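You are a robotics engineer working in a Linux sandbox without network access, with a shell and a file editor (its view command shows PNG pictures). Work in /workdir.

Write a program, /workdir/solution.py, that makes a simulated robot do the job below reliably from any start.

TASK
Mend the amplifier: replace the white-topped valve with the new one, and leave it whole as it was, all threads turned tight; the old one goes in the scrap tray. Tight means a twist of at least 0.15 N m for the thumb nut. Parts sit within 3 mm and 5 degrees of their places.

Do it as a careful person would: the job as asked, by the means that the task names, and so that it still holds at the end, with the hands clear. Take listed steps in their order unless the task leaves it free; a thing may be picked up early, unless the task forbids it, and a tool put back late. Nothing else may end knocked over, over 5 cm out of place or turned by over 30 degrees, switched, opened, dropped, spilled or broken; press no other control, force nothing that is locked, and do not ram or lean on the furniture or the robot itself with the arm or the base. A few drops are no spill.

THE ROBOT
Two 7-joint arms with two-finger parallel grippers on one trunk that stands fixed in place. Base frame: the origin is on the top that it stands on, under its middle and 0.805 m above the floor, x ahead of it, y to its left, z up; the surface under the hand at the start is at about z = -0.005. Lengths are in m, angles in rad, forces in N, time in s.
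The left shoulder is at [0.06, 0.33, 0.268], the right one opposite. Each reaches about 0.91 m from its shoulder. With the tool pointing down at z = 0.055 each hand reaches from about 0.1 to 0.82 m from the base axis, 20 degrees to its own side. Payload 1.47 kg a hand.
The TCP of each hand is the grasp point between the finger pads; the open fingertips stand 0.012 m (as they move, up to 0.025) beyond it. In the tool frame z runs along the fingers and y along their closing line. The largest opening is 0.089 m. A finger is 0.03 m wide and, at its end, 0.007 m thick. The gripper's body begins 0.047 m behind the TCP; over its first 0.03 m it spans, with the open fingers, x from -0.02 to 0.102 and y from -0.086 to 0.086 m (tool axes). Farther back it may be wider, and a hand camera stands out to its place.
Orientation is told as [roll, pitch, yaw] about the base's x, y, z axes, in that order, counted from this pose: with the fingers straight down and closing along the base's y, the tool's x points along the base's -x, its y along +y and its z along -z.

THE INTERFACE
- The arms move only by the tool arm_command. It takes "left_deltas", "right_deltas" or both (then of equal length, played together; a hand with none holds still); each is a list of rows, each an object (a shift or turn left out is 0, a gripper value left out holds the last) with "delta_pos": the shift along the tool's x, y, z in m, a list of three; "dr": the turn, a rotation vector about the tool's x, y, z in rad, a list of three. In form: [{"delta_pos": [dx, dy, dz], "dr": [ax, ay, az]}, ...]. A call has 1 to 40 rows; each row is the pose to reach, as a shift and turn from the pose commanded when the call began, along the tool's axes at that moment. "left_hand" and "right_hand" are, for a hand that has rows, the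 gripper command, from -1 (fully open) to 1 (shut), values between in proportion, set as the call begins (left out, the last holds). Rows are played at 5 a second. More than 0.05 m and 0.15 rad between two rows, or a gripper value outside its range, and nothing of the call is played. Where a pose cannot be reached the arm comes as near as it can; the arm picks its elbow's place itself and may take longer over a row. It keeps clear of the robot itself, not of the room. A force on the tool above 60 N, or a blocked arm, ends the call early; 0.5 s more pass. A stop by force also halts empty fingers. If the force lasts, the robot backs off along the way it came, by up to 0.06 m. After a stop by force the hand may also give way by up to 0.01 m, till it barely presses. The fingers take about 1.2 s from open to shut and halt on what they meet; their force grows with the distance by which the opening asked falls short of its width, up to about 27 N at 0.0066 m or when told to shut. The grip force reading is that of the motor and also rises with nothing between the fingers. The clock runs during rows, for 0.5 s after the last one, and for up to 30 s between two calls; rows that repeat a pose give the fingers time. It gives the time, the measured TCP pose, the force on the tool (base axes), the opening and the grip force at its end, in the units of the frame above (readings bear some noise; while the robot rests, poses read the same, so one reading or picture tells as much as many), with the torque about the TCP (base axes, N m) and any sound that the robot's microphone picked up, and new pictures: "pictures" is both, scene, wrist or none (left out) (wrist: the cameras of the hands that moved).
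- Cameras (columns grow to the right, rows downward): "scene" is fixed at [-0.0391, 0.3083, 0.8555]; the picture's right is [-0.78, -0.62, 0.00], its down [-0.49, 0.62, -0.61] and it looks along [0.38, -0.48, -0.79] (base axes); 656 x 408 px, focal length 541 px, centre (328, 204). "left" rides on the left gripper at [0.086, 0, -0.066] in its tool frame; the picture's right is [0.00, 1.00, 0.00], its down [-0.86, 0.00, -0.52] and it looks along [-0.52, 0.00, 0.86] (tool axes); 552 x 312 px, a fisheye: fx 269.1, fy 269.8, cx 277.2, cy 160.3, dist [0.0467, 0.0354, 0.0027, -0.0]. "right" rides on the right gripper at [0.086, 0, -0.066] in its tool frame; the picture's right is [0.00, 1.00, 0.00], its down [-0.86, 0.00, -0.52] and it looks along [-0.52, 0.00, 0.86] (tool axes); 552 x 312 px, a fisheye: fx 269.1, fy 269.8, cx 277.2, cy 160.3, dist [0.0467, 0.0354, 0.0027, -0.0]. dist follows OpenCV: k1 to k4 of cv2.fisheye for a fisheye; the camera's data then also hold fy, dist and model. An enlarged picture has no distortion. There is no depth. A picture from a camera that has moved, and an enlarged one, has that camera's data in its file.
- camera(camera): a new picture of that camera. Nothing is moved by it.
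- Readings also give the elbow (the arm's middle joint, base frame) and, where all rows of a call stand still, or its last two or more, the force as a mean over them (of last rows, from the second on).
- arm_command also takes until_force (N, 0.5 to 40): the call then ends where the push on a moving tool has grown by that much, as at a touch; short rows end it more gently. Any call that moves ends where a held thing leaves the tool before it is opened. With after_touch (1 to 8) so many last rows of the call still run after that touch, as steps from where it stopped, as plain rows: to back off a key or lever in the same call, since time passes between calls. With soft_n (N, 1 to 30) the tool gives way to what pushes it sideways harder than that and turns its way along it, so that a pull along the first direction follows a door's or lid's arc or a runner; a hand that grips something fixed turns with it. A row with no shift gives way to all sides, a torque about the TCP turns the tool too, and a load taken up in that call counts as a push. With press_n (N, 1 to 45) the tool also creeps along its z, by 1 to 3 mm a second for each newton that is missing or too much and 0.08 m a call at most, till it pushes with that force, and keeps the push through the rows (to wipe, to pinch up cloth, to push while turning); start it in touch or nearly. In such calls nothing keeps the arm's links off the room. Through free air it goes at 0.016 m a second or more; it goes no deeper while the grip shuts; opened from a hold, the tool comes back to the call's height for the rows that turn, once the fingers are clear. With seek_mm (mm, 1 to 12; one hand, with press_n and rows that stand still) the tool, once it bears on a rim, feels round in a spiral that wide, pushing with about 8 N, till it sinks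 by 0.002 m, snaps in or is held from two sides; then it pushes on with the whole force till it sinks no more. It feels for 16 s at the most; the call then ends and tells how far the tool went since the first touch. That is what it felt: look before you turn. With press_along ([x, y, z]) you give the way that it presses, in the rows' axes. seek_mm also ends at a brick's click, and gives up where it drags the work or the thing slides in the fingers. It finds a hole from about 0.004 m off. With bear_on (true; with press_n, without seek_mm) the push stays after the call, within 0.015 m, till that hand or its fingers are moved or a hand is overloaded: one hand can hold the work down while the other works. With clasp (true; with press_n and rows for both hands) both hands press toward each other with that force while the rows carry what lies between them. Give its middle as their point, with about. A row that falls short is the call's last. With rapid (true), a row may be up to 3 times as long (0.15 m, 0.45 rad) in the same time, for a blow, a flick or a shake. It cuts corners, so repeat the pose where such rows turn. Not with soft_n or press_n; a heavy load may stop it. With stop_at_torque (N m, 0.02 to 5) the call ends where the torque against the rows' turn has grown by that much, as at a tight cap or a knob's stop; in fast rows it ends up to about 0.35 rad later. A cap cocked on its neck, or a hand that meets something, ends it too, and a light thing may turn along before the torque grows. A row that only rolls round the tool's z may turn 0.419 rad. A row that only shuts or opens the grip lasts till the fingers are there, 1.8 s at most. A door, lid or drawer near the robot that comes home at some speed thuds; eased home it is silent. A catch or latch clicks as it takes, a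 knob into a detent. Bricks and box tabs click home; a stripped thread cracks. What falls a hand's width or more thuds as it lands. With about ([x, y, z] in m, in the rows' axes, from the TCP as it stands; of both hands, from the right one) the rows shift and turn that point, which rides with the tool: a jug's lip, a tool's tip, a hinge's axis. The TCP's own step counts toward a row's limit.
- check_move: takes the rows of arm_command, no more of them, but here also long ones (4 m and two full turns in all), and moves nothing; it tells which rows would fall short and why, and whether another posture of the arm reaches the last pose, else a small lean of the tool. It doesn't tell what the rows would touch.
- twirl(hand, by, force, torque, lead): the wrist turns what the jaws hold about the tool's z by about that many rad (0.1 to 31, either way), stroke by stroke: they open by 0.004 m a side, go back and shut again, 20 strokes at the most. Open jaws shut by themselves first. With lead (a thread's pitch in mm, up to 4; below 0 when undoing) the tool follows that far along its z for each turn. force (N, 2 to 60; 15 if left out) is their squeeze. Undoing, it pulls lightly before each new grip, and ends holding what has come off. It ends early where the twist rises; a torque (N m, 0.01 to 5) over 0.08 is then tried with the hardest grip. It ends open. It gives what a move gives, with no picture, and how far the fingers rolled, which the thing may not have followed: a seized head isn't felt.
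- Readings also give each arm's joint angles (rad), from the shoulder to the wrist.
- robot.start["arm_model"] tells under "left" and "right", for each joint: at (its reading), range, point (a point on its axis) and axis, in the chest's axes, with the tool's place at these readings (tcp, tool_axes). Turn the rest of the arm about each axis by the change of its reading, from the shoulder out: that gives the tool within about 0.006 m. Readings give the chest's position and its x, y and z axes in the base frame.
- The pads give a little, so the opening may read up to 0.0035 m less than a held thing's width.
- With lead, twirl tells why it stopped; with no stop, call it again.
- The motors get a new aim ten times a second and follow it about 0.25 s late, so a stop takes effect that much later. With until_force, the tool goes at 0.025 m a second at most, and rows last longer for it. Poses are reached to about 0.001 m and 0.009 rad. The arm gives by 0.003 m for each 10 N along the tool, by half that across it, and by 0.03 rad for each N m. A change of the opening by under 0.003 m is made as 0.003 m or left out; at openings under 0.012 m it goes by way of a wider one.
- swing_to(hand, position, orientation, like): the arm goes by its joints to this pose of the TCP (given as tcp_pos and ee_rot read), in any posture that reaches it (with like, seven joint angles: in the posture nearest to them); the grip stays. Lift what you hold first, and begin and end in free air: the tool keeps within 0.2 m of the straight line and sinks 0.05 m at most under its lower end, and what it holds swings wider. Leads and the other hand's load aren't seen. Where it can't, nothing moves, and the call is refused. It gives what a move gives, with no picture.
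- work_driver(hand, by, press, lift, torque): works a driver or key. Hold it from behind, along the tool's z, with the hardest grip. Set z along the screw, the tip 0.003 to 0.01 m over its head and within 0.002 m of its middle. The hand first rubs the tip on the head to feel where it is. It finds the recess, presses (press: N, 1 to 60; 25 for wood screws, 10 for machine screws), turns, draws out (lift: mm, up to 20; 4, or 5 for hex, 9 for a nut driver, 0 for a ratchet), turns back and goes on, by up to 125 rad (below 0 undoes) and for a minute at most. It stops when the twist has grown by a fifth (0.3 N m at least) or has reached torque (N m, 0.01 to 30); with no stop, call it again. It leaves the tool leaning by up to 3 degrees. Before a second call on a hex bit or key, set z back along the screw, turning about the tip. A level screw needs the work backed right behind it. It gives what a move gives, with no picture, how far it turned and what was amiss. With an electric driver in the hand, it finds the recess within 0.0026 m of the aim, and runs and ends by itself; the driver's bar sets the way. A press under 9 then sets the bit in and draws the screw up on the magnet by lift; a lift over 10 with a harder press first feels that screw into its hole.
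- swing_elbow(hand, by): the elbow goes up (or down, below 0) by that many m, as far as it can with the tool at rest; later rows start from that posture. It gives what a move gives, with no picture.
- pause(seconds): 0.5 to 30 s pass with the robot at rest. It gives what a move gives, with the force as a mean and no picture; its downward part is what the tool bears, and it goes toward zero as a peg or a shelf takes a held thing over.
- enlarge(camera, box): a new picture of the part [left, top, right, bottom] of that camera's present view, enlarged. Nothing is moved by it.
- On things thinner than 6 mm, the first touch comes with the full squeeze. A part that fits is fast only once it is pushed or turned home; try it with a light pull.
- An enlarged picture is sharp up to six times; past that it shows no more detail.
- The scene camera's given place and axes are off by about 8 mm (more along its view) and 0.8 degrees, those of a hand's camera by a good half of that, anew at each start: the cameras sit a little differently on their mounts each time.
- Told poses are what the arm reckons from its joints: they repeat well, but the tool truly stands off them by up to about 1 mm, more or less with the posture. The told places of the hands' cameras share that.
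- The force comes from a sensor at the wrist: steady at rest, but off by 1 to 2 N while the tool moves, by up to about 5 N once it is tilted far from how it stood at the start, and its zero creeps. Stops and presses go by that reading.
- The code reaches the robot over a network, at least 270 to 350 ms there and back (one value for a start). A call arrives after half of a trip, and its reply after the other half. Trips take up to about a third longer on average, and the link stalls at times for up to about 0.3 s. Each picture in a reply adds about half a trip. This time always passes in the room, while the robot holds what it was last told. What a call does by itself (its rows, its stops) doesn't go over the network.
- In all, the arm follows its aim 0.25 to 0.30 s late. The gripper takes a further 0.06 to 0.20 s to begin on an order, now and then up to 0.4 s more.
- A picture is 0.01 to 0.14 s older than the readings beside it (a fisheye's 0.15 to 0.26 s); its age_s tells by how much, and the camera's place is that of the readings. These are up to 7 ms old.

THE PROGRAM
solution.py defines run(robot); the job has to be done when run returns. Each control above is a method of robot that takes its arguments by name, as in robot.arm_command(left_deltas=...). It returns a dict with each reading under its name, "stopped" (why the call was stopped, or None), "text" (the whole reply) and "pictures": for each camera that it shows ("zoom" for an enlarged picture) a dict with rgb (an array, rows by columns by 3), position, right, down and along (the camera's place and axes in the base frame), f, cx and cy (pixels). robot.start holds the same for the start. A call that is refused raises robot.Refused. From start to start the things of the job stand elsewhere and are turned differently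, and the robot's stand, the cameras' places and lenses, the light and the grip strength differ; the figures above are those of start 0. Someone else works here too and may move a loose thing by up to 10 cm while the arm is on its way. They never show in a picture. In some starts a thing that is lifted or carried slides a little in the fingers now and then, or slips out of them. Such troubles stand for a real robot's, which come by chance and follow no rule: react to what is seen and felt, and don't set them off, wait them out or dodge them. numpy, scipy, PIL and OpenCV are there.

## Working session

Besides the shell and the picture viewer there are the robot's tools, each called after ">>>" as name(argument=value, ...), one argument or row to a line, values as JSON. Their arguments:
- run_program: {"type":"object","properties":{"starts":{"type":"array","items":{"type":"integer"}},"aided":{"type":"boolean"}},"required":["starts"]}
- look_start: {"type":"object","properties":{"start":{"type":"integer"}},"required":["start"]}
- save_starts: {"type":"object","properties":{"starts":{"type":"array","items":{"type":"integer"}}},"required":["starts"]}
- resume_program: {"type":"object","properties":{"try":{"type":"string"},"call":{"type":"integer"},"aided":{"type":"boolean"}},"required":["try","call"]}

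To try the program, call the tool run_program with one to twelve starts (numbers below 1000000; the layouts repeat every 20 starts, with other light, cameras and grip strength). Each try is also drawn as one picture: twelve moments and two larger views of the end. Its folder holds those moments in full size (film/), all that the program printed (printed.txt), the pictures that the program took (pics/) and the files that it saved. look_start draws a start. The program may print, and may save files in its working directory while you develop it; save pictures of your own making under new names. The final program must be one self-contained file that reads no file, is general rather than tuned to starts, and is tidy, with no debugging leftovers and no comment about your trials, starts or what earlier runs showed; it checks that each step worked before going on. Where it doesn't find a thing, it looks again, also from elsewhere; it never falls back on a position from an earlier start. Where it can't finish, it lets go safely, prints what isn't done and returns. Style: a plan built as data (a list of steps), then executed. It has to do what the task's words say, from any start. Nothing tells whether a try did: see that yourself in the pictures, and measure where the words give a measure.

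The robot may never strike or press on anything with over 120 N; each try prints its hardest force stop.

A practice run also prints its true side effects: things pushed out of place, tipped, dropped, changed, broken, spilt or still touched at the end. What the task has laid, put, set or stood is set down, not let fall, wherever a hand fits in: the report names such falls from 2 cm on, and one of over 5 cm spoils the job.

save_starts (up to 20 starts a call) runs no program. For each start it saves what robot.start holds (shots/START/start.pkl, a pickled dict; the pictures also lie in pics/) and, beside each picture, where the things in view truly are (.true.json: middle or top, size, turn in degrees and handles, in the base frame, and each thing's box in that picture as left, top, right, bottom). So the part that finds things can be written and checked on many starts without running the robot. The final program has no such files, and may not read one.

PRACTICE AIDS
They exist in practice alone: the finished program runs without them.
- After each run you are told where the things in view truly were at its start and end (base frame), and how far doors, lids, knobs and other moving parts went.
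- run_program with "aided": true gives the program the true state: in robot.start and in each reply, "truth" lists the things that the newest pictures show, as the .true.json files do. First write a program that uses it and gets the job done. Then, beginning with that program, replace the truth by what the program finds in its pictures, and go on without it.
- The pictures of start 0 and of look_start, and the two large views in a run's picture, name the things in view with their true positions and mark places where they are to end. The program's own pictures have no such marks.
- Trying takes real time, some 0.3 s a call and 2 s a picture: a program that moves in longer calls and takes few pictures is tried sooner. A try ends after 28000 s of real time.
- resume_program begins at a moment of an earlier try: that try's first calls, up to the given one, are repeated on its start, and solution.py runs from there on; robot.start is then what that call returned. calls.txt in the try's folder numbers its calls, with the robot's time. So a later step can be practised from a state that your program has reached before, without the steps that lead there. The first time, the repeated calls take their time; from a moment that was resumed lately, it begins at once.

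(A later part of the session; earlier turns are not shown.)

```bash
cd /workdir; wc -l w/p*.py w/dev.py; cat w/p1_base.py w/p2_parts.py
```

```text
  127 w/p1_base.py
  125 w/p2_parts.py
  264 w/p3_vision.py
  172 w/p4_arm.py
  745 w/p5_job.py
  101 w/dev.py
 1534 total
"""Mends the valve amplifier.

The left hand does the work and is guided by its own camera, which it first calibrates on a
thumb nut. The right hand holds the amplifier down while the old valve is pulled.

Poses are 4x4 matrices in the base frame. The amplifier's frame lies on the mat under the middle
of the cage, with x towards its back, y along the studs to the left and z up.
"""
from dataclasses import dataclass
from functools import partial
from itertools import product

import cv2
import numpy as np
from numpy.linalg import inv, norm
from scipy.interpolate import interp1d
from scipy.optimize import least_squares
from scipy.spatial.transform import Rotation


class Setback(Exception):
    """A step did not go as meant."""


def require(holds, complaint):
    if not holds:
        raise Setback(complaint)


# ---------------------------------------------------------------------------------- geometry

QUARTER = np.pi / 2
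FLIP = np.diag([-1.0, 1.0, -1.0, 1.0])      # the tool pointing down, at yaw 0


def shift(x=0.0, y=0.0, z=0.0):
    pose = np.eye(4)
    pose[:3, 3] = x, y, z
    return pose


def turn(x=0.0, y=0.0, z=0.0):
    pose = np.eye(4)
    pose[:3, :3] = Rotation.from_rotvec([x, y, z]).as_matrix()
    return pose


def nudge(six):
    return shift(*six[:3]) @ turn(*six[3:])


def origin(pose):
    return pose[:3, 3]


def rotvec(pose):
    return Rotation.from_matrix(pose[:3, :3]).as_rotvec()


def heading(pose):
    """The turn of a roughly upright frame about the vertical."""
    return np.arctan2(pose[1, 0] - pose[0, 1], pose[0, 0] + pose[1, 1])


def apply(pose, points):
    return np.asarray(points) @ pose[:3, :3].T + origin(pose)


def unit(vectors):
    return vectors / norm(vectors, axis=-1, keepdims=True)


def wrap(angle):
    return (angle + np.pi) % (2 * np.pi) - np.pi


def spread(extent, step):
    """Values from -extent over 0 to extent, at most a step apart."""
    return np.linspace(-extent, extent, 2 * int(np.ceil(extent / step)) + 1)


def at_height(pose, z):
    return shift(z=z - pose[2, 3]) @ pose


def level(pose, z):
    """The upright pose with the same place and heading, at that height."""
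    return shift(*origin(pose)[:2], z) @ turn(z=heading(pose))


# An outline is an array of edge points, each row a position and the edge's direction there.

def arc(radius, y=0.0, z=0.0, count=40, first=0.0, last=2 * np.pi):
    angle = first + (last - first) * (np.arange(count) + 0.5) / count
    cos, sin, zero = np.cos(angle), np.sin(angle), np.zeros(count)
    return np.stack([radius * cos, y + radius * sin, z + zero, -sin, cos, zero], 1)


def line(start, end, count=20):
    return np.c_[np.linspace(start, end, count), np.tile(unit(np.subtract(end, start)), (count, 1))]


def oblong(half_x, half_y, corner=0.005):
    return np.vstack(
        [line((x, corner - half_y, 0), (x, half_y - corner, 0), 50) for x in (-half_x, half_x)]
        + [line((corner - half_x, y, 0), (half_x - corner, y, 0)) for y in (-half_y, half_y)])


def lathe(profile, marks, lens, spacing):
    """The outline of a thing that is round about z, as a lens at that place sees it.

    The profile lists (z, radius) upwards; at the heights in marks an edge runs round it.
    """
    facing, spans, pieces = np.arctan2(lens[1], lens[0]), [], []
    for (z0, r0), (z1, r1) in zip(profile, profile[1:]):
        grazing = (r0 + (r1 - r0) / (z1 - z0) * (lens[2] - z0)) / (norm(lens[:2]) + 1e-9)
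        spans.append(np.arccos(np.clip(grazing, -1, 1)))
        for angle in (facing - spans[-1], facing + spans[-1]) if abs(grazing) < 1 else ():
            ends = [(r * np.cos(angle), r * np.sin(angle), z) for z, r in ((z0, r0), (z1, r1))]
            pieces.append(line(*ends, int(np.hypot(z1 - z0, r1 - r0) * np.sin(spans[-1]) / spacing)))
    for (z, radius), below, above in zip(profile[1:], spans, spans[1:]):
        first, last = 0 if z in marks else min(below, above), max(below, above)
        pieces += [arc(radius, 0, z, int(radius * (last - first) / spacing),
                       facing + side * first, facing + side * last) for side in (-1, 1)]
    return np.vstack(pieces)


# ----------------------------------------------------------------------- the parts' measures

STUD_Y = 0.082                              # the studs stand this far to either side
SOCKETS_Y = (-0.044, 0.0, 0.044)
CHASSIS_TOP, SOCKET_TOP, BAR_TOP, CAGE_TOP, STUD_TOP, NUT_TOP = (
    0.043, 0.051, 0.119, 0.134, 0.145, 0.147)
LEVELS = (0, CHASSIS_TOP, 0.095, CAGE_TOP)  # of what a loose thing may come to lie on
CLEAR = 0.17                                # over the mat, for all that passes over the amplifier
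MAT_Z = 0.004                               # until it has been found by touch
MAT_BACK, MAT_LEFT, BENCH = 0.114, 0.36, -0.009
TRAY_FLOOR, TRAY_RIM = 0.004, 0.025
STAND = (-0.035, -0.195, 0.02)              # the top of a wooden ring on the mat
PITCH = 0.001

# A valve's frame is in its middle, with y towards its top.
VALVE_RADIUS, PIN_LENGTH, FOOT, BAND, DOME = 0.0105, 0.007, -0.03, (-0.018, -0.011), 0.012
VALVE_PROFILE = [(-0.029, 0.0104), (BAND[0], 0.0105), (BAND[1], 0.0105), (DOME, 0.0104),
                 (0.021, 0.0103), (0.026, 0.0068), (0.0285, 0.0018), (0.033, 0.0012)]
STUD_PROFILE = [(-0.008, 0.003), (-0.001, 0.003), (0.0, 0.002), (1e-6, 0.0)]

# What the hand has to keep off, as (x, y, half x, half y, top, rounding) in the amplifier's frame.
FIXTURES = [
    (0.03, 0, 0.07, 0.125, CHASSIS_TOP, 0),
    (0.072, -0.074, 0.017, 0.027, 0.091, 0), (0.072, -0.074, 0.026, 0.018, 0.082, 0),  # transformers
    (0.072, 0.066, 0.017, 0.036, 0.108, 0), (0.072, 0.066, 0.026, 0.026, 0.098, 0),
    (0.072, -0.006, 0, 0, 0.1, 0.0145),                                                # capacitor
    *((0, y, 0, 0, STUD_TOP, 0.005) for y in (-STUD_Y, STUD_Y)),
    *((0, y, 0, 0, 0.112, VALVE_RADIUS) for y in SOCKETS_Y),
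    (*STAND[:2], 0, 0, STAND[2], 0.02),
    (0.425, 0, 0.2, 1, 1, 0), (0.39, 0, 0.2, 1, 0.11, 0)]           # the shelf and what stands under it
TRAY_WALLS = ([(x, 0, 0.002, 0.048, 0, 0) for x in (-0.053, 0.053)]
              + [(0, y, 0.053, 0.002, 0, 0) for y in (-0.048, 0.048)])


def stud_edges(lens):
    return lathe(STUD_PROFILE, [0.0], lens, 0.0003)


def valve_edges(lens):
    lying = turn(x=-QUARTER)
    outline = lathe(VALVE_PROFILE, [*BAND, DOME], apply(inv(lying), lens), 0.001)
    return np.c_[apply(lying, outline[:, :3]), apply(lying, outline[:, 3:])]


def plate_edges(half_x, half_y, radius, z=0.0):
    """A plate with a circle at each stud."""
    return np.vstack([oblong(half_x, half_y), arc(radius, STUD_Y, z), arc(radius, -STUD_Y, z)])


@dataclass(eq=False)
class Shape:
    """What a thing looks like, and how it is looked for."""
    edges: object                           # its outline, or what gives that for a lens' place
    half: tuple                             # of its extent in x and y
    twist: float                            # how far it turns either way until it looks the same
    hint: float                             # the share of its outline that is worth a closer look
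    proof: float                            # the share that has to be seen from close by
    cell: float = 0.0005                    # the grain at which it is matched
    reds: tuple = ()                        # (point, how much red there speaks for it) pairs

    def outline(self, view, pose):
        return self.edges(origin(inv(pose) @ view.camera)) if callable(self.edges) else self.edges


NUT = Shape(np.vstack([arc(0.012, count=60), arc(0.0032)]), (0.012, 0.012), 0, 0.6, 0.7, 0.0003)
STUD = Shape(stud_edges, (0.005, 0.005), 0, 0.5, 0.5, 0.0002)
CAGE = Shape(plate_edges(0.027, 0.097, 0.0039), (0.027, 0.097), QUARTER, 0.45, 0.5)
BAR = Shape(plate_edges(0.011, 0.09, 0.0035), (0.011, 0.09), QUARTER, 0.5, 0.68)
VALVE = Shape(valve_edges, (VALVE_RADIUS, 0.036), np.pi, 0.48, 0.68, reds=(
    ((0, np.mean(BAND), VALVE_RADIUS), 0.3), ((0, 0.002, 0.007), -0.15), ((0, -0.027, 0.005), -0.15)))
TRAY = Shape(oblong(0.055, 0.05, 0.012), (0.055, 0.05), QUARTER, 0.45, 0.45)
CLOSED_TOP = Shape(plate_edges(0.027, 0.097, 0.012, NUT_TOP - CAGE_TOP), (0.027, 0.097), 0.5, 0.4, 0.4)


@dataclass(eq=False)
class Part:
    """A loose thing. Its frame is in the middle of its top, unless it is a valve."""
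    name: str
    shape: Shape
    height: float                           # of its frame over what it lies on
    grip: float = 0.0                       # of the TCP over its top
    seat: np.ndarray = None                 # where it belongs, in the amplifier's frame
    parking: np.ndarray = None              # where it waits, likewise
    via: np.ndarray = None                  # where it passes between the two
    lying: np.ndarray = None                # where it was last known to be, while it is off
    lost: bool = False
    breadth: float = None                   # as seen from above, while it may lie on any side

    @property
    def width(self):
        return 2 * self.shape.half[0]

    @property
    def rough(self):
        return self.breadth is not None

    @property
    def blocks(self):
        top = VALVE_RADIUS if self.shape is VALVE else 0
        return TRAY_WALLS if self.shape is TRAY else [(0, 0, *self.shape.half, top, 0)]

    @property
    def footprint(self):
        """What it covers where it lies, as rows of x, y, z and a radius."""
        half_x, half_y = self.shape.half
        return np.array([(0, y, -self.height, half_x) for y in spread(half_y - half_x / 2, half_x)])


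def list_parts():
    crosswise, ready = turn(z=QUARTER), shift(0.02, 0.26)
    over_left_stud = shift(0, STUD_Y, CLEAR + 0.013)
    return {part.name: part for part in (
        Part('left nut', NUT, 0.013, 0.015, seat=shift(0, STUD_Y, NUT_TOP),
             parking=shift(0.09, 0.26), via=over_left_stud),
        Part('right nut', NUT, 0.013, 0.015, seat=shift(0, -STUD_Y, NUT_TOP),
             parking=shift(0.09, 0.22), via=over_left_stud),
        Part('cage', CAGE, 0.091, -0.003, seat=shift(z=CAGE_TOP),
             parking=shift(-0.01, 0.57) @ crosswise, via=shift(z=CLEAR + 0.091)),
        Part('bar', BAR, 0.008, 0.018, seat=shift(z=BAR_TOP),
             parking=shift(0.02, 0.34) @ crosswise, via=shift(z=CLEAR + 0.008) @ turn(z=0.8)),
        Part('old valve', VALVE, VALVE_RADIUS, parking=ready),
        Part('new valve', VALVE, VALVE_RADIUS, parking=ready),
        Part('scrap tray', TRAY, TRAY_RIM))}
```

```bash
cd /workdir; cat w/p4_arm.py
```

```text
# ------------------------------------------------------------------------------------ moving

WIDEST = 0.0888
NEAREST, FARTHEST = 0.265, 0.62             # from the shoulder, for the upright hand at ease
GIVE = 0.00025                              # m for each newton that the arm pushes with, at the least
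FINGERTIP = 0.0243                          # beyond the TCP, with the fingers nearly shut


def hand_balls(width):
    """The hand with that opening, as rows of x, y, z in the tool's frame and a radius."""
    balls = [(0.05, 0, -0.09, 0.025), (0, 0, -0.27, 0.08)]
    balls += [(0, 0, z, 0.045) for z in np.linspace(-0.11, -0.21, 4)]
    for side in (-1, 1):
        balls += [(x, side * (width / 2 + radius), z, radius)
                  for x in np.linspace(-0.0115, 0.0115, 5)
                  for z, radius in ((0.021, 0.0035), (0.016, 0.004), (0.01, 0.005), (0.002, 0.006),
                                    (-0.01, 0.007))]
        balls += [(0, side * (width / 2 + 0.022), -0.036, 0.017),
                  (0, side * (width / 4 + 0.036), -0.062, 0.019),
                  (0.086, side * 0.012, -0.067, 0.021)]
    return np.array(balls)


def clearance(pose, balls, blocks):
    """How far balls at a pose keep off (frame, block) pairs; a block is laid out as in FIXTURES."""
    least = np.inf
    for frame, (x, y, half_x, half_y, top, rounding) in blocks:
        local = apply(inv(frame) @ pose, balls[:, :3]) - [x, y, top]
        beyond = np.abs(local[:, :2]) - [half_x, half_y]
        aside = norm(np.maximum(beyond, 0), axis=1) + np.minimum(beyond.max(1), 0) - rounding
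        away = norm(np.maximum([aside, local[:, 2]], 0), axis=0) + np.clip(aside, local[:, 2], 0)
        least = min(least, (away - balls[:, 3]).min())
    return least


class Arm:
    """One arm with its gripper and its latest readings."""

    def __init__(self, robot, side):
        self.robot, self.side = robot, side
        self.shoulder = np.add(robot.start['chest position'],
                               robot.start['arm_model'][side]['point'][0])
        self.read(robot.start)
        self.aim = self.tool

    def read(self, reply):
        def value(name):
            return np.array(reply[f'{self.side}_{name}'])

        attitude = Rotation.from_euler('xyz', value('ee_rot')).as_rotvec()
        self.tool = shift(*value('tcp_pos')) @ turn(*attitude) @ FLIP
        self.force, self.torque = value('ft_force'), value('ft_torque')
        self.width = float(value('width'))
        self.text, self.stopped = reply['text'], reply['stopped']

    def polar(self, pose):
        """A tool pose as reach, bearing, height, wrist turn and tilt, all about the shoulder."""
        x, y, _ = origin(pose) - self.shoulder
        bearing, yaw = np.arctan2(y, x), heading(pose @ FLIP)
        tilt = rotvec(pose @ FLIP @ turn(z=-yaw))
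        return np.array([np.hypot(x, y), bearing, pose[2, 3], wrap(yaw - bearing - np.pi), *tilt[:2]])

    def from_polar(self, reach, bearing, height, wrist, tilt_x=0.0, tilt_y=0.0):
        x, y = self.shoulder[:2] + reach * np.array([np.cos(bearing), np.sin(bearing)])
        return shift(x, y, height) @ turn(tilt_x, tilt_y) @ turn(z=wrist + bearing + np.pi) @ FLIP

    def with_wrist(self, pose, wrist):
        """The upright tool pose at the same place with that turn of the wrist."""
        return self.from_polar(*self.polar(pose)[:3], wrist)

    def route(self, poses, step=0.04, swing=0.13):
        """Rows of poses that lead straight on, but round the shoulder and short of the wrist's limit."""
        path = []
        for start, end in zip([self.aim, *poses], poses):
            fine = np.linspace(self.polar(start), self.polar(end), 100)
            x, y, _ = (np.linspace(origin(start), origin(end), 100) - self.shoulder).T
            fine[:, 0] = np.maximum(np.hypot(x, y), np.minimum(fine[:, 0], NEAREST))
            fine[:, 1] = np.arctan2(y, x)
            reach, bearing, height, wrist, *tilt = np.diff(fine, axis=0).T
            length = norm([reach, bearing * fine[1:, 0], height], axis=0)
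            angle = abs(wrist + bearing) + norm(tilt, axis=0)
            count = np.r_[0, np.cumsum(np.maximum(length / step, angle / swing) + 1e-9)]
            marks = np.linspace(0, count[-1], max(1, int(count[-1] + 0.99)) + 1)[1:]
            path += [self.from_polar(*row) for row in interp1d(count, fine, axis=0)(marks)]
        return path

    def rows(self, path):
        """A path as shifts and turns from the present aim; a turn goes on past a half turn."""
        rows, last = [], np.zeros(3)
        for move in inv(self.aim) @ path:
            angle = rotvec(move)
            last = angle if norm(angle - last) < np.pi else angle - 2 * np.pi * unit(angle)
            rows.append({'delta_pos': origin(move).tolist(), 'dr': last.tolist()})
        return {f'{self.side}_deltas': rows}

    def can_reach(self, *poses):
        reply = self.robot.check_move(**self.rows(self.route(poses, 0.1, 0.35)))
        note('check', reply['text'][:200])  #D
        return 'every row is in reach' in reply['text']

    def play(self, path, width=None, **manner):
        """Follows a path; tells whether it was stopped on the way."""
        if width is not None:
            manner[f'{self.side}_hand'] = float(np.clip(1 - 2 * width / WIDEST, -1, 1))
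        for first in range(0, len(path), 40):
            piece = path[first:first + 40]
            self.read(self.robot.arm_command(**self.rows(piece), **manner))
            short = 'out of reach' in self.text
            track(self, piece[-1], manner)  #D
            self.aim = self.tool if self.stopped or short or 'press_n' in manner else piece[-1]
            require(not short, f'the {self.side} arm could not reach')
            require('left the tool' not in (self.stopped or ''), 'what was held slipped out')
            if self.stopped:
                return True
        return False

    def move(self, *poses, step=0.04, width=None):
        path = self.route(poses, step)
        require(not self.play(path + path[-1:], width), f'the arm was stopped: {self.stopped}')

    def travel(self, pose, height, width=None):
        """Goes up to a height, across and down to a pose, and feels its way once it is low."""
        up, over, low = [at_height(end, max(z, end[2, 3]))
                         for end, z in ((self.aim, height), (pose, height), (pose, height - 0.055))]
        self.move(up, over, low, width=width)
        if low[2, 3] > pose[2, 3]:
            require(not self.feel(pose, 6, 0.005), 'something stood in the way')
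            self.rest()

    def settle(self, pose, points=((0, 0, 0),)):
        """Goes to a pose and trims it until these points of the tool stand over their places."""
        self.move(pose, step=0.02)
        for enough in np.linspace(0.0003, 0.0006, 7):
            if norm((apply(pose, points) - apply(self.tool, points))[:, :2], axis=1).max() < enough:
                break
            miss = inv(self.tool) @ at_height(pose, self.tool[2, 3])
            self.play([self.aim @ nudge(0.6 * np.r_[origin(miss), rotvec(miss)])] * 2)

    def feel(self, pose, force, step=0.002):
        """Goes towards a pose until the push has grown by that force; tells whether it has."""
        return self.play(self.route([pose], step), until_force=force)

    def lower(self, depth, force, step=0.002):
        return self.feel(shift(z=-depth) @ self.aim, force, step)

    def lift(self, height, step=0.02):
        self.move(shift(z=height) @ self.aim, step=step)

    def press(self, force, **manner):
        """Pushes straight down with that force; tells whether it was stopped."""
        return self.play([self.aim] * 8, press_n=force, press_along=(-self.aim[2, :3]).tolist(), **manner)

    def back_off(self, height):
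        """Rises with care after a push, which leaves the arm's own aim unknown until it is free."""
        caught = height > 0 and self.lower(-height, float(np.clip(self.force[2] + 12, 4, 40)), step=0.005)
        self.rest()
        self.aim = self.tool
        return not caught

    def roll(self, angle, rise, width=None, step=0.41, **manner):
        """Sets the fingers, then turns the upright tool anticlockwise while it rises."""
        shares = np.linspace(0, 1, int(np.ceil(abs(angle) / step)) + 1)[1:]
        path = [shift(z=rise * share) @ self.aim @ turn(z=-angle * share) for share in shares]
        return self.play([self.aim] * (0 if width is None else 4) + path, width, **manner)

    def grip(self, width):
        self.play([self.aim], width)

    def rest(self):
        self.read(self.robot.pause(seconds=0.5))
```

```bash
cd /workdir; sed -n 1,400p w/p5_job.py
```

```text
# ----------------------------------------------------------------------------------- the job

LOOKOUT = 0.27                              # over the mat, for the TCP while it searches
ACROSS = turn(z=QUARTER) @ FLIP             # fingers across a part's length, camera over its hole
PLAY = 0.014                                # how much wider than a part the fingers open
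HOVER = 0.0015                              # of the fingers over what a valve lies on
GRIPPED = 0.48                              # the share of an outline that shows between the fingers
STROKE = 2.25                               # the wrist turns a nut between -STROKE and STROKE
LEAD = PITCH * STROKE / np.pi               # how far a nut goes in one stroke
TIGHT = 0.24                                # N m, with a margin over the 0.15 asked
LEAN = np.radians(62)                       # of the hand that takes a lying valve to plug it in


def valve_grasp(valve, along=0.016, lean=LEAN, side=1):
    """The tool on a valve, leaning to its top; side 1 has the camera towards the pins."""
    rise = FINGERTIP * np.cos(lean) + 0.015 * abs(np.sin(lean)) - VALVE_RADIUS + HOVER
    return valve @ shift(0, along, rise) @ turn(x=-lean) @ turn(z=side * QUARTER) @ FLIP


def top_grasp(part, pose, lean=0.0):
    """The tool on a flat-topped part, leaning about its fingertips."""
    tips = shift(z=part.grip - FINGERTIP + 0.013 * abs(lean))
    return pose @ tips @ turn(x=lean) @ shift(z=FINGERTIP) @ ACROSS


def alike(part, pose):
    """The poses in which a flat-topped part looks the same."""
    count = 20 if part.shape is NUT else 2
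    return [pose @ turn(z=2 * np.pi * number / count) for number in range(count)]


def spiral(step, rounds):
    """Sideways shifts to try one after another, from the middle outwards."""
    return [shift(), shift()] + [
        shift(ring * step * np.sin(angle), ring * step * np.cos(angle))
        for ring in range(1, rounds + 1) for angle in np.arange(4 * ring) * QUARTER / ring]


def apart(one, other):
    return norm(origin(one)[:2] - origin(other)[:2])


class Job:
    """What is known of the work, and the steps that it takes."""

    def __init__(self, robot):
        self.arm, self.helper = Arm(robot, 'left'), Arm(robot, 'right')
        self.eye = Eye(robot, self.arm)
        self.parts = list_parts()
        self.amp = shift(z=MAT_Z)
        self.socket_y = None
        self.bar_tint = None                # its hue and purity
        self.bar_hole = None                # whether its upper side shows a hole in the middle
        self.load = None                    # the part that the left hand carries
        self.held = None                    # its pose in the tool's frame
        self.foiled = []                    # tool poses at which the hand has met something

    # ---- getting about

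    def free_z(self, *tools):
        """The TCP's height at which fingers and load clear the amplifier in all these attitudes."""
        points = [(0, 0, FINGERTIP), *(apply(self.held, self.load.footprint[:, :3]) if self.load else [])]
        return self.amp[2, 3] + CLEAR - min((points @ tool[2, :3]).min() for tool in tools)

    def travel(self, pose, width=None):
        """Goes to a pose by way of the height at which nothing is in the way."""
        near = apart(pose, self.arm.aim) < 0.01 and pose[2, 3] > self.amp[2, 3] + CLEAR
        self.arm.travel(pose, 0 if near and not self.load else self.free_z(self.arm.aim, pose), width)

    def pass_via(self):
        self.travel(self.amp @ self.load.via @ inv(self.held))

    def overlook(self, spot, aside=shift()):
        """Takes the hand over a spot, as far as it may go, and gives a wide view of that."""
        reach, bearing = self.arm.polar(aside @ spot @ FLIP)[:2]
        over = self.arm.from_polar(np.clip(reach - 0.03, NEAREST, FARTHEST),
                                   bearing + 0.04 / reach, self.amp[2, 3] + LOOKOUT, -0.9)
        self.travel(shift(min(0, MAT_BACK - (inv(self.amp) @ over)[0, 3])) @ over,
                    None if self.load else WIDEST)
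        return self.eye.look(spot, 0.15, 0.15)

    def park_helper(self):
        self.helper.back_off(0.03)
        self.helper.travel(shift(0.25, -0.56, 0.4) @ turn(z=-1.2) @ FLIP, 0.3)

    def withdraw(self):
        """Takes the left hand clear; a load that has found no place is set down where it is."""
        if self.load:
            self.arm.lower(LOOKOUT, 3, step=0.005)
            self.arm.grip(self.load.width + PLAY)
            self.load = None
        self.travel(shift(0.3, 0.25, 0.36) @ ACROSS, WIDEST)

    def places(self, parts):
        """Those parts whose place is known, each with its pose."""
        return [(part, self.amp @ part.seat if part.lying is None else part.lying)
                for part in parts if part.lying is not None or part.seat is not None]

    def obstacles(self, but):
        """All that stands on the mat but one part, as (frame, block) pairs."""
        others = self.places(part for part in self.parts.values() if part is not but)
        return ([(self.amp, block) for block in FIXTURES]
                + [(pose, block) for part, pose in others for block in part.blocks])

    def choose(self, options):
        """The best of (merit, tool pose, details) options that the arm can come down to."""
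        def drawback(option):
            merit, tool = option[:2]
            unlike = [apart(tool, miss) + 0.02 * abs(tool[:3, 0] @ miss[:3, 1]) for miss in self.foiled]
            return 0.02 * np.exp(-np.array(unlike) / 0.01).sum() - merit

        options = sorted((each for each in options if abs(self.arm.polar(each[1])[3]) < 2.4), key=drawback)
        for merit, tool, *details in options[:20] + options[20::len(options) // 60 + 1]:
            if self.arm.can_reach(shift(z=0.2) @ tool, tool):
                note('chose', merit, self.arm.polar(tool))  #D
                return (tool, *details)
        raise Setback('the place is out of reach')

    # ---- the amplifier

    def find_amplifier(self):
        for x, y, yaw in ((0.3, 0.08, 0), (0.26, -0.05, 0), (0.36, 0.2, 0.5), (0.3, 0.15, QUARTER)):
            self.travel(shift(x, y, 0.38) @ turn(z=yaw) @ FLIP, WIDEST)
            under = shift(x, y, self.amp[2, 3] + CAGE_TOP)
            score, top = self.eye.look(under, 0.12, 0.2).match(CLOSED_TOP, under, 0.15, np.pi)
            note('amplifier', score, origin(top), heading(top))  #D
            if score > CLOSED_TOP.hint:
                self.amp = top @ shift(z=-CAGE_TOP)
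                return
        raise Setback('the amplifier is not to be seen')

    def sight_nut(self, guess, reach, depth):
        pose = self.eye.see(NUT, guess, reach, depth=depth)
        require(pose is not None, 'a nut is not on its stud')
        return pose

    def feel_height(self, pose, doubt):
        """Touches a level surface with shut fingers and gives its height."""
        above = pose @ shift(z=FINGERTIP + doubt) @ ACROSS
        self.arm.travel(above, above[2, 3] + 0.02, width=0)
        require(self.arm.lower(2 * doubt, 3), 'nothing was felt where the amplifier was seen')
        self.arm.lift(0.002)
        require(self.arm.lower(0.005, 2, step=0.0005), 'a touch could not be repeated')
        height = self.arm.tool[2, 3] - FINGERTIP
        self.arm.lift(0.04)
        return height

    def calibrate(self):
        """Finds the amplifier, looks at its nuts from all sides and touches it."""
        self.find_amplifier()
        tops = [self.amp @ shift(0, y, NUT_TOP) for y in (STUD_Y, -STUD_Y)]
        sightings = []

        def sight(*nuts):
            for nut in nuts:
                pose, view = self.sight_nut(tops[nut], 0.025, 0.025), self.eye.view
                sightings.append((nut, view, view.trace(NUT.edges, pose, 3)))
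                tops[nut] = tops[nut] @ shift(*view.onto(tops[nut], origin(pose)) / 2)

        self.travel(self.amp @ shift(z=LOOKOUT) @ ACROSS, WIDEST)
        sight(0, 1)
        for wrist in np.linspace(-STROKE, STROKE, 4):
            self.arm.move(self.arm.with_wrist(shift(z=0.05) @ tops[0] @ FLIP, wrist))
            sight(0)
        self.arm.move(self.amp @ shift(z=NUT_TOP + 0.05) @ ACROSS)
        sight(0, 1)
        self.place_amplifier(*self.eye.calibrate(sightings, tops, tops[0][2, 3]), self.amp[2, 3])
        cage_z = self.feel_height(self.amp @ shift(z=CAGE_TOP), 0.02)
        nut_z = self.feel_height(level(self.amp @ shift(y=STUD_Y), cage_z + 0.016), 0.008)
        self.place_amplifier(*self.eye.calibrate(sightings, tops, nut_z), cage_z - CAGE_TOP)

    def place_amplifier(self, left, right, mat_z):
        span = (left - right)[:2]
        note('amp', (left + right) / 2, np.arctan2(-span[0], span[1]), mat_z, 'span', norm(span))  #D
        require(abs(norm(span) - 2 * STUD_Y) < 0.003, 'the studs are seen at the wrong distance')
        self.amp = shift(*right[:2], mat_z) @ turn(z=np.arctan2(-span[0], span[1])) @ shift(y=STUD_Y)

    def survey(self):
        """Measures the amplifier's place anew from its studs, or from the nuts on them."""
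        for height, reach in ((0.055, 0.008), (0.07, 0.03), (0.125, 0.08)):
            self.travel(self.amp @ shift(z=STUD_TOP + height) @ ACROSS, WIDEST)
            tops = [self.sight_stud(self.parts[name], reach) for name in ('left nut', 'right nut')]
            if all(top is not None for top in tops):
                return self.place_amplifier(*map(origin, tops), self.amp[2, 3])
        raise Setback('the studs are not to be seen')

    def sight_stud(self, nut, reach):
        """The top of a nut's stud, or of the nut if that is on it."""
        if nut.lying is None:
            return self.eye.see(NUT, self.amp @ nut.seat, reach, depth=0.006)
        return self.eye.see(STUD, self.amp @ level(nut.seat, STUD_TOP), reach)

    # ---- loose things

    def looks_like(self, part, pose):
        """Whether what has been seen with a part's outline has its colours, too."""
        view = self.eye.view
        if part.shape is VALVE:
            band = view.colour(pose @ shift(0, np.mean(BAND), VALVE_RADIUS), 0.003)
            dome = view.colour(pose @ shift(0, DOME + 0.007, 0.008), 0.006)
            note('colours', band, dome)  #D
            return is_red(band, 0.65) and (dome.mean() > 0.7 * band[0]) == (part.name == 'old valve')
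        return part.shape is not TRAY or is_red(view.colour(pose, 0.04), 0.6)

    def spot_in(self, view, part, spot):
        """The pose of a loose thing that a wide view shows round a spot, or None."""
        shape = part.shape
        others = [other for other in self.parts.values()
                  if other is not part and other.shape is shape and not other.lost]
        for floor in LEVELS:
            taken = [self.amp @ shift(*STAND)] + [pose for _, pose in self.places(others)]
            for _ in range(2):
                score, guess = view.match(shape, level(spot, self.amp[2, 3] + floor + part.height),
                                          0.15, np.pi, taken=taken)
                note('search', part.name, floor, score, origin(guess))  #D
                if score < shape.hint:
                    break
                closer = self.eye.look(guess, *[max(shape.half) + 0.02] * 2)
                pose = self.eye.see(shape, closer.match(shape, guess, 0.035, np.pi, taken=taken)[1],
                                    0.008, 0.06, 0.02)
                if pose is not None and self.looks_like(part, pose):
                    return pose
                taken.append(guess)
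        return None

    def trace_bar(self, view, bar, spot):
        """The pose of the bar that a wide view shows round a spot, however it lies, or None."""
        for guess in view.streaks(level(spot, self.amp[2, 3] + CHASSIS_TOP), self.bar_tint):
            views = [self.overlook(guess, aside) for aside in spiral(0.07, 1)[1:]]
            agreement, pose, bar.breadth = fit_bar(views, self.bar_tint, guess)
            note('trace', agreement, origin(inv(self.amp) @ pose), heading(inv(self.amp) @ pose), pose[2, 1], bar.breadth)  #D
            if agreement > 0.35 and 0.004 < bar.breadth < bar.width + 0.005:
                return pose
        return None

    def search(self, part):
        """Looks for a loose thing from above: round where it last was, then all over the mat."""
        spots = [self.amp @ shift(x, y) for x, y in (
            (-0.04, -0.2), (-0.1, -0.04), (-0.02, -0.34), (0.08, -0.12), (0.02, 0.22), (0.04, 0.42))]
        if part.lying is not None:
            spots = [offset @ part.lying for offset in spiral(0.08, 1)[1:]] + spots
        for spot in spots:
            view = self.overlook(level(spot, self.amp[2, 3] + part.height))
            pose = (self.trace_bar if part.shape is BAR else self.spot_in)(view, part, spot)
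            part.lost = pose is None
            if not part.lost:
                part.lying = pose
                return

    def find(self, part):
        self.search(part)
        require(not part.lost, f'the {part.name} is not to be seen')

    def take_stock(self):
        """Looks where the parts that have been taken off lie by now."""
        for part in self.parts.values():
            if part.seat is not None and part.lying is not None:
                if apart(part.lying, self.arm.aim) > 0.12:
                    self.overlook(part.lying)
                if not self.confirm(part):
                    self.search(part)

    def confirm(self, part):
        """A close look at whether a thing still lies where it was."""
        pose = self.eye.see(part.shape, part.lying, 0.012, 0.15, 0.003)
        part.lost = pose is None
        if not part.lost:
            part.lying = pose
        return not part.lost

    def holds(self, part):
        return (part.height if part.rough else part.width) - 0.004 < self.arm.width < part.width + 0.002

    def seize(self, part, pose, grasp, opening=None, sink=0.0):
        """Comes down on a part and shuts the fingers. With sink, they feel for what it lies on."""
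        self.arm.grip(opening or part.width + PLAY)
        part.lost = True
        require(not self.arm.feel(shift(z=0.004) @ grasp, 5, 0.004), 'the fingers met something')
        if self.arm.feel(shift(z=-sink) @ grasp, 3, 0.001):
            self.arm.lift(HOVER)
        elif not part.rough:
            self.arm.settle(grasp)
        self.arm.grip(0)
        require(self.holds(part), f'the fingers did not get hold of the {part.name}')
        self.held = inv(grasp) @ pose

    def carry(self, part):
        """Notes that a part has come free and is in the hand."""
        require(self.holds(part), f'the fingers slipped off the {part.name}')
        self.load, part.lying, part.lost = part, self.arm.tool @ self.held, False

    def take(self, part, grasp, opening):
        """Picks a thing up from where it lies, after a last look from close by."""
        hold = inv(part.lying) @ grasp
        self.travel(shift(z=0.045) @ grasp, opening + (0 if part.rough else 0.02))
        require(part.rough or self.confirm(part), f'the {part.name} is not where it was')
        grasp = part.lying @ hold
        self.arm.move(shift(z=0.035) @ grasp)
        self.seize(part, part.lying, grasp, opening, 0.008 if part.rough or part.shape is VALVE else 0)
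        self.carry(part)
        if part.rough:
            low, high = sorted((part.lying @ shift(y=y) for y in (-STUD_Y, STUD_Y)), key=lambda end: end[2, 3])
            self.arm.feel(level(low, high[2, 3]) @ inv(low) @ self.arm.aim, 12)
        require(not self.arm.lower(-0.025, 12, step=0.005), f'the {part.name} is caught')

    def pick_up(self, part):
        """Picks a thing up the way that leaves the hand most room."""
        if part.lost or part.lying is None:
            self.find(part)
        part.lost = True
        if part.shape is VALVE:
            ways = [(0.05 * abs(along) + 0.004 * abs(lean), part.lying,
                     valve_grasp(part.lying, along, lean, side))
                    for along in spread(0.03, 0.005) for side in (-1, 1) for lean in spread(0.5, 0.25)]
        else:
            ways = [(0.03 * abs(lean) + 0.03 * abs(along) + 0.03 * abs(roll), pose,
                     top_grasp(part, pose @ shift(y=along) @ turn(y=roll), lean))
                    for pose in alike(part, part.lying) for lean in spread(0.4, 0.2)
                    for along in spread(0.095 * part.rough, 0.008) for roll in spread(0.3 * part.rough, 0.15)]
        blocks = self.obstacles(part)
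        width = part.breadth + 0.002 if part.rough else part.width
        hands = {opening: hand_balls(opening) for opening in (width + PLAY, width + PLAY / 2)}
        grasp, part.lying, opening = self.choose(
            (min(clearance(grasp, hand, blocks), 0.005) + 0.2 * opening - cost
             - 0.0002 * abs(self.arm.polar(grasp)[3]), grasp, pose, opening)
            for cost, pose, grasp in ways for opening, hand in hands.items())
        self.take(part, grasp, opening)

    def pick_up_straight(self, part):
        """Picks a thing up by its middle with the hand upright, by way of its waiting place if need be."""
        self.pick_up(part)
        for _ in range(3):
            if not part.rough and self.held[2, 2] < -0.99:
                return self.pass_via()
            self.park()
            self.pick_up(part)
        raise Setback(f'the {part.name} cannot be held straight')

    def set_down(self, pose, doubt=0.008):
        """Lowers the load from just over a pose until it bears, and lets go."""
        part, arm = self.load, self.arm
        goal_z = (pose @ inv(self.held))[2, 3]
        require(arm.lower(arm.aim[2, 3] - goal_z + 0.015, 3), f'the {part.name} met nothing to lie on')
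        require(self.holds(part), f'the {part.name} slipped out')
        require(arm.tool[2, 3] < goal_z + doubt, f'something is in the way of the {part.name}')
        arm.grip(part.width + PLAY)
        self.load, part.lying, part.breadth = None, pose, None
        arm.lift(0.04)

    def free_places(self, part):
        """Where the load could wait, each place with its merit."""
        blocks, hand = self.obstacles(part), hand_balls(part.width + PLAY)
        for x, y in product(spread(0.1, 0.01), spread(0.09, 0.015)):
            spot = shift(x, y) @ part.parking
            on_mat = min(MAT_BACK - spot[0, 3] - part.shape.half[1] / 3, MAT_LEFT - spot[1, 3]) > 0.014
            on_bench = spot[1, 3] > MAT_LEFT + 0.035 and part.shape in (CAGE, BAR)
            pose = self.amp @ level(spot, part.height + BENCH * on_bench)
            if (on_mat or on_bench) and self.arm.polar(pose @ FLIP)[0] > NEAREST:
                bodies = [(pose, part.footprint), (pose @ inv(self.held), hand),
                          (valve_grasp(pose) if part.shape is VALVE else top_grasp(part, pose), hand)]
                room = min(0.006, *(clearance(*body, blocks) for body in bodies))
                yield room - 0.05 * np.hypot(x, y), pose

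    def park(self):
        """Lays the load down to wait."""
        part, arm = self.load, self.arm
        tool, pose = self.choose((merit, pose @ inv(self.held), pose)
                                 for merit, pose in self.free_places(part))
        self.travel(shift(z=0.03) @ tool)
        doubt = 0.03 if part.rough or not self.see_held() else 0.008
        arm.move(shift(z=0.025) @ pose @ inv(self.held), step=0.005)
        on_edge = arm.width < 0.7 * part.width
        self.set_down(pose, doubt)
        if on_edge:
            self.tip_over(part)

    def tip_over(self, bar):
        """Pushes the bar from its edge onto its face."""
        astride = shift(z=0.012) @ top_grasp(bar, bar.lying)
        self.arm.move(shift(z=0.025) @ astride, astride, astride @ shift(y=0.026), step=0.004)
        self.arm.lift(0.03)
        bar.lying = bar.lying @ shift(-(bar.width + bar.height) / 2)

    def see_held(self):
        """Measures how the load sits in the fingers; tells whether it could be made out."""
        part = self.load
        pose = self.eye.see(part.shape, self.arm.tool @ self.held, 0.012, 0.005, 0.008, 0.15, GRIPPED)
        if pose is None:
            return False
        if part.shape in (CAGE, BAR):
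            views = [self.eye.view] + [self.eye.look(pose @ shift(y=y), 0.012, 0.012)
                                       for y in (-STUD_Y, STUD_Y)]
            pose = fit([(view, part.shape.edges) for view in views], pose,
                       [0.005, 0.005, 0.003, 0.05, 0.005, 0.02])
        note('held', part.name, (origin(inv(self.eye.view.tool @ self.held) @ pose) * 1000).round(2), (rotvec(inv(self.eye.view.tool @ self.held) @ pose) * 1000).round())  #D
        self.held = inv(self.eye.view.tool) @ pose
        return True

    def check_hold(self):
        require(self.see_held(), f'the {self.load.name} has moved in the fingers')
```

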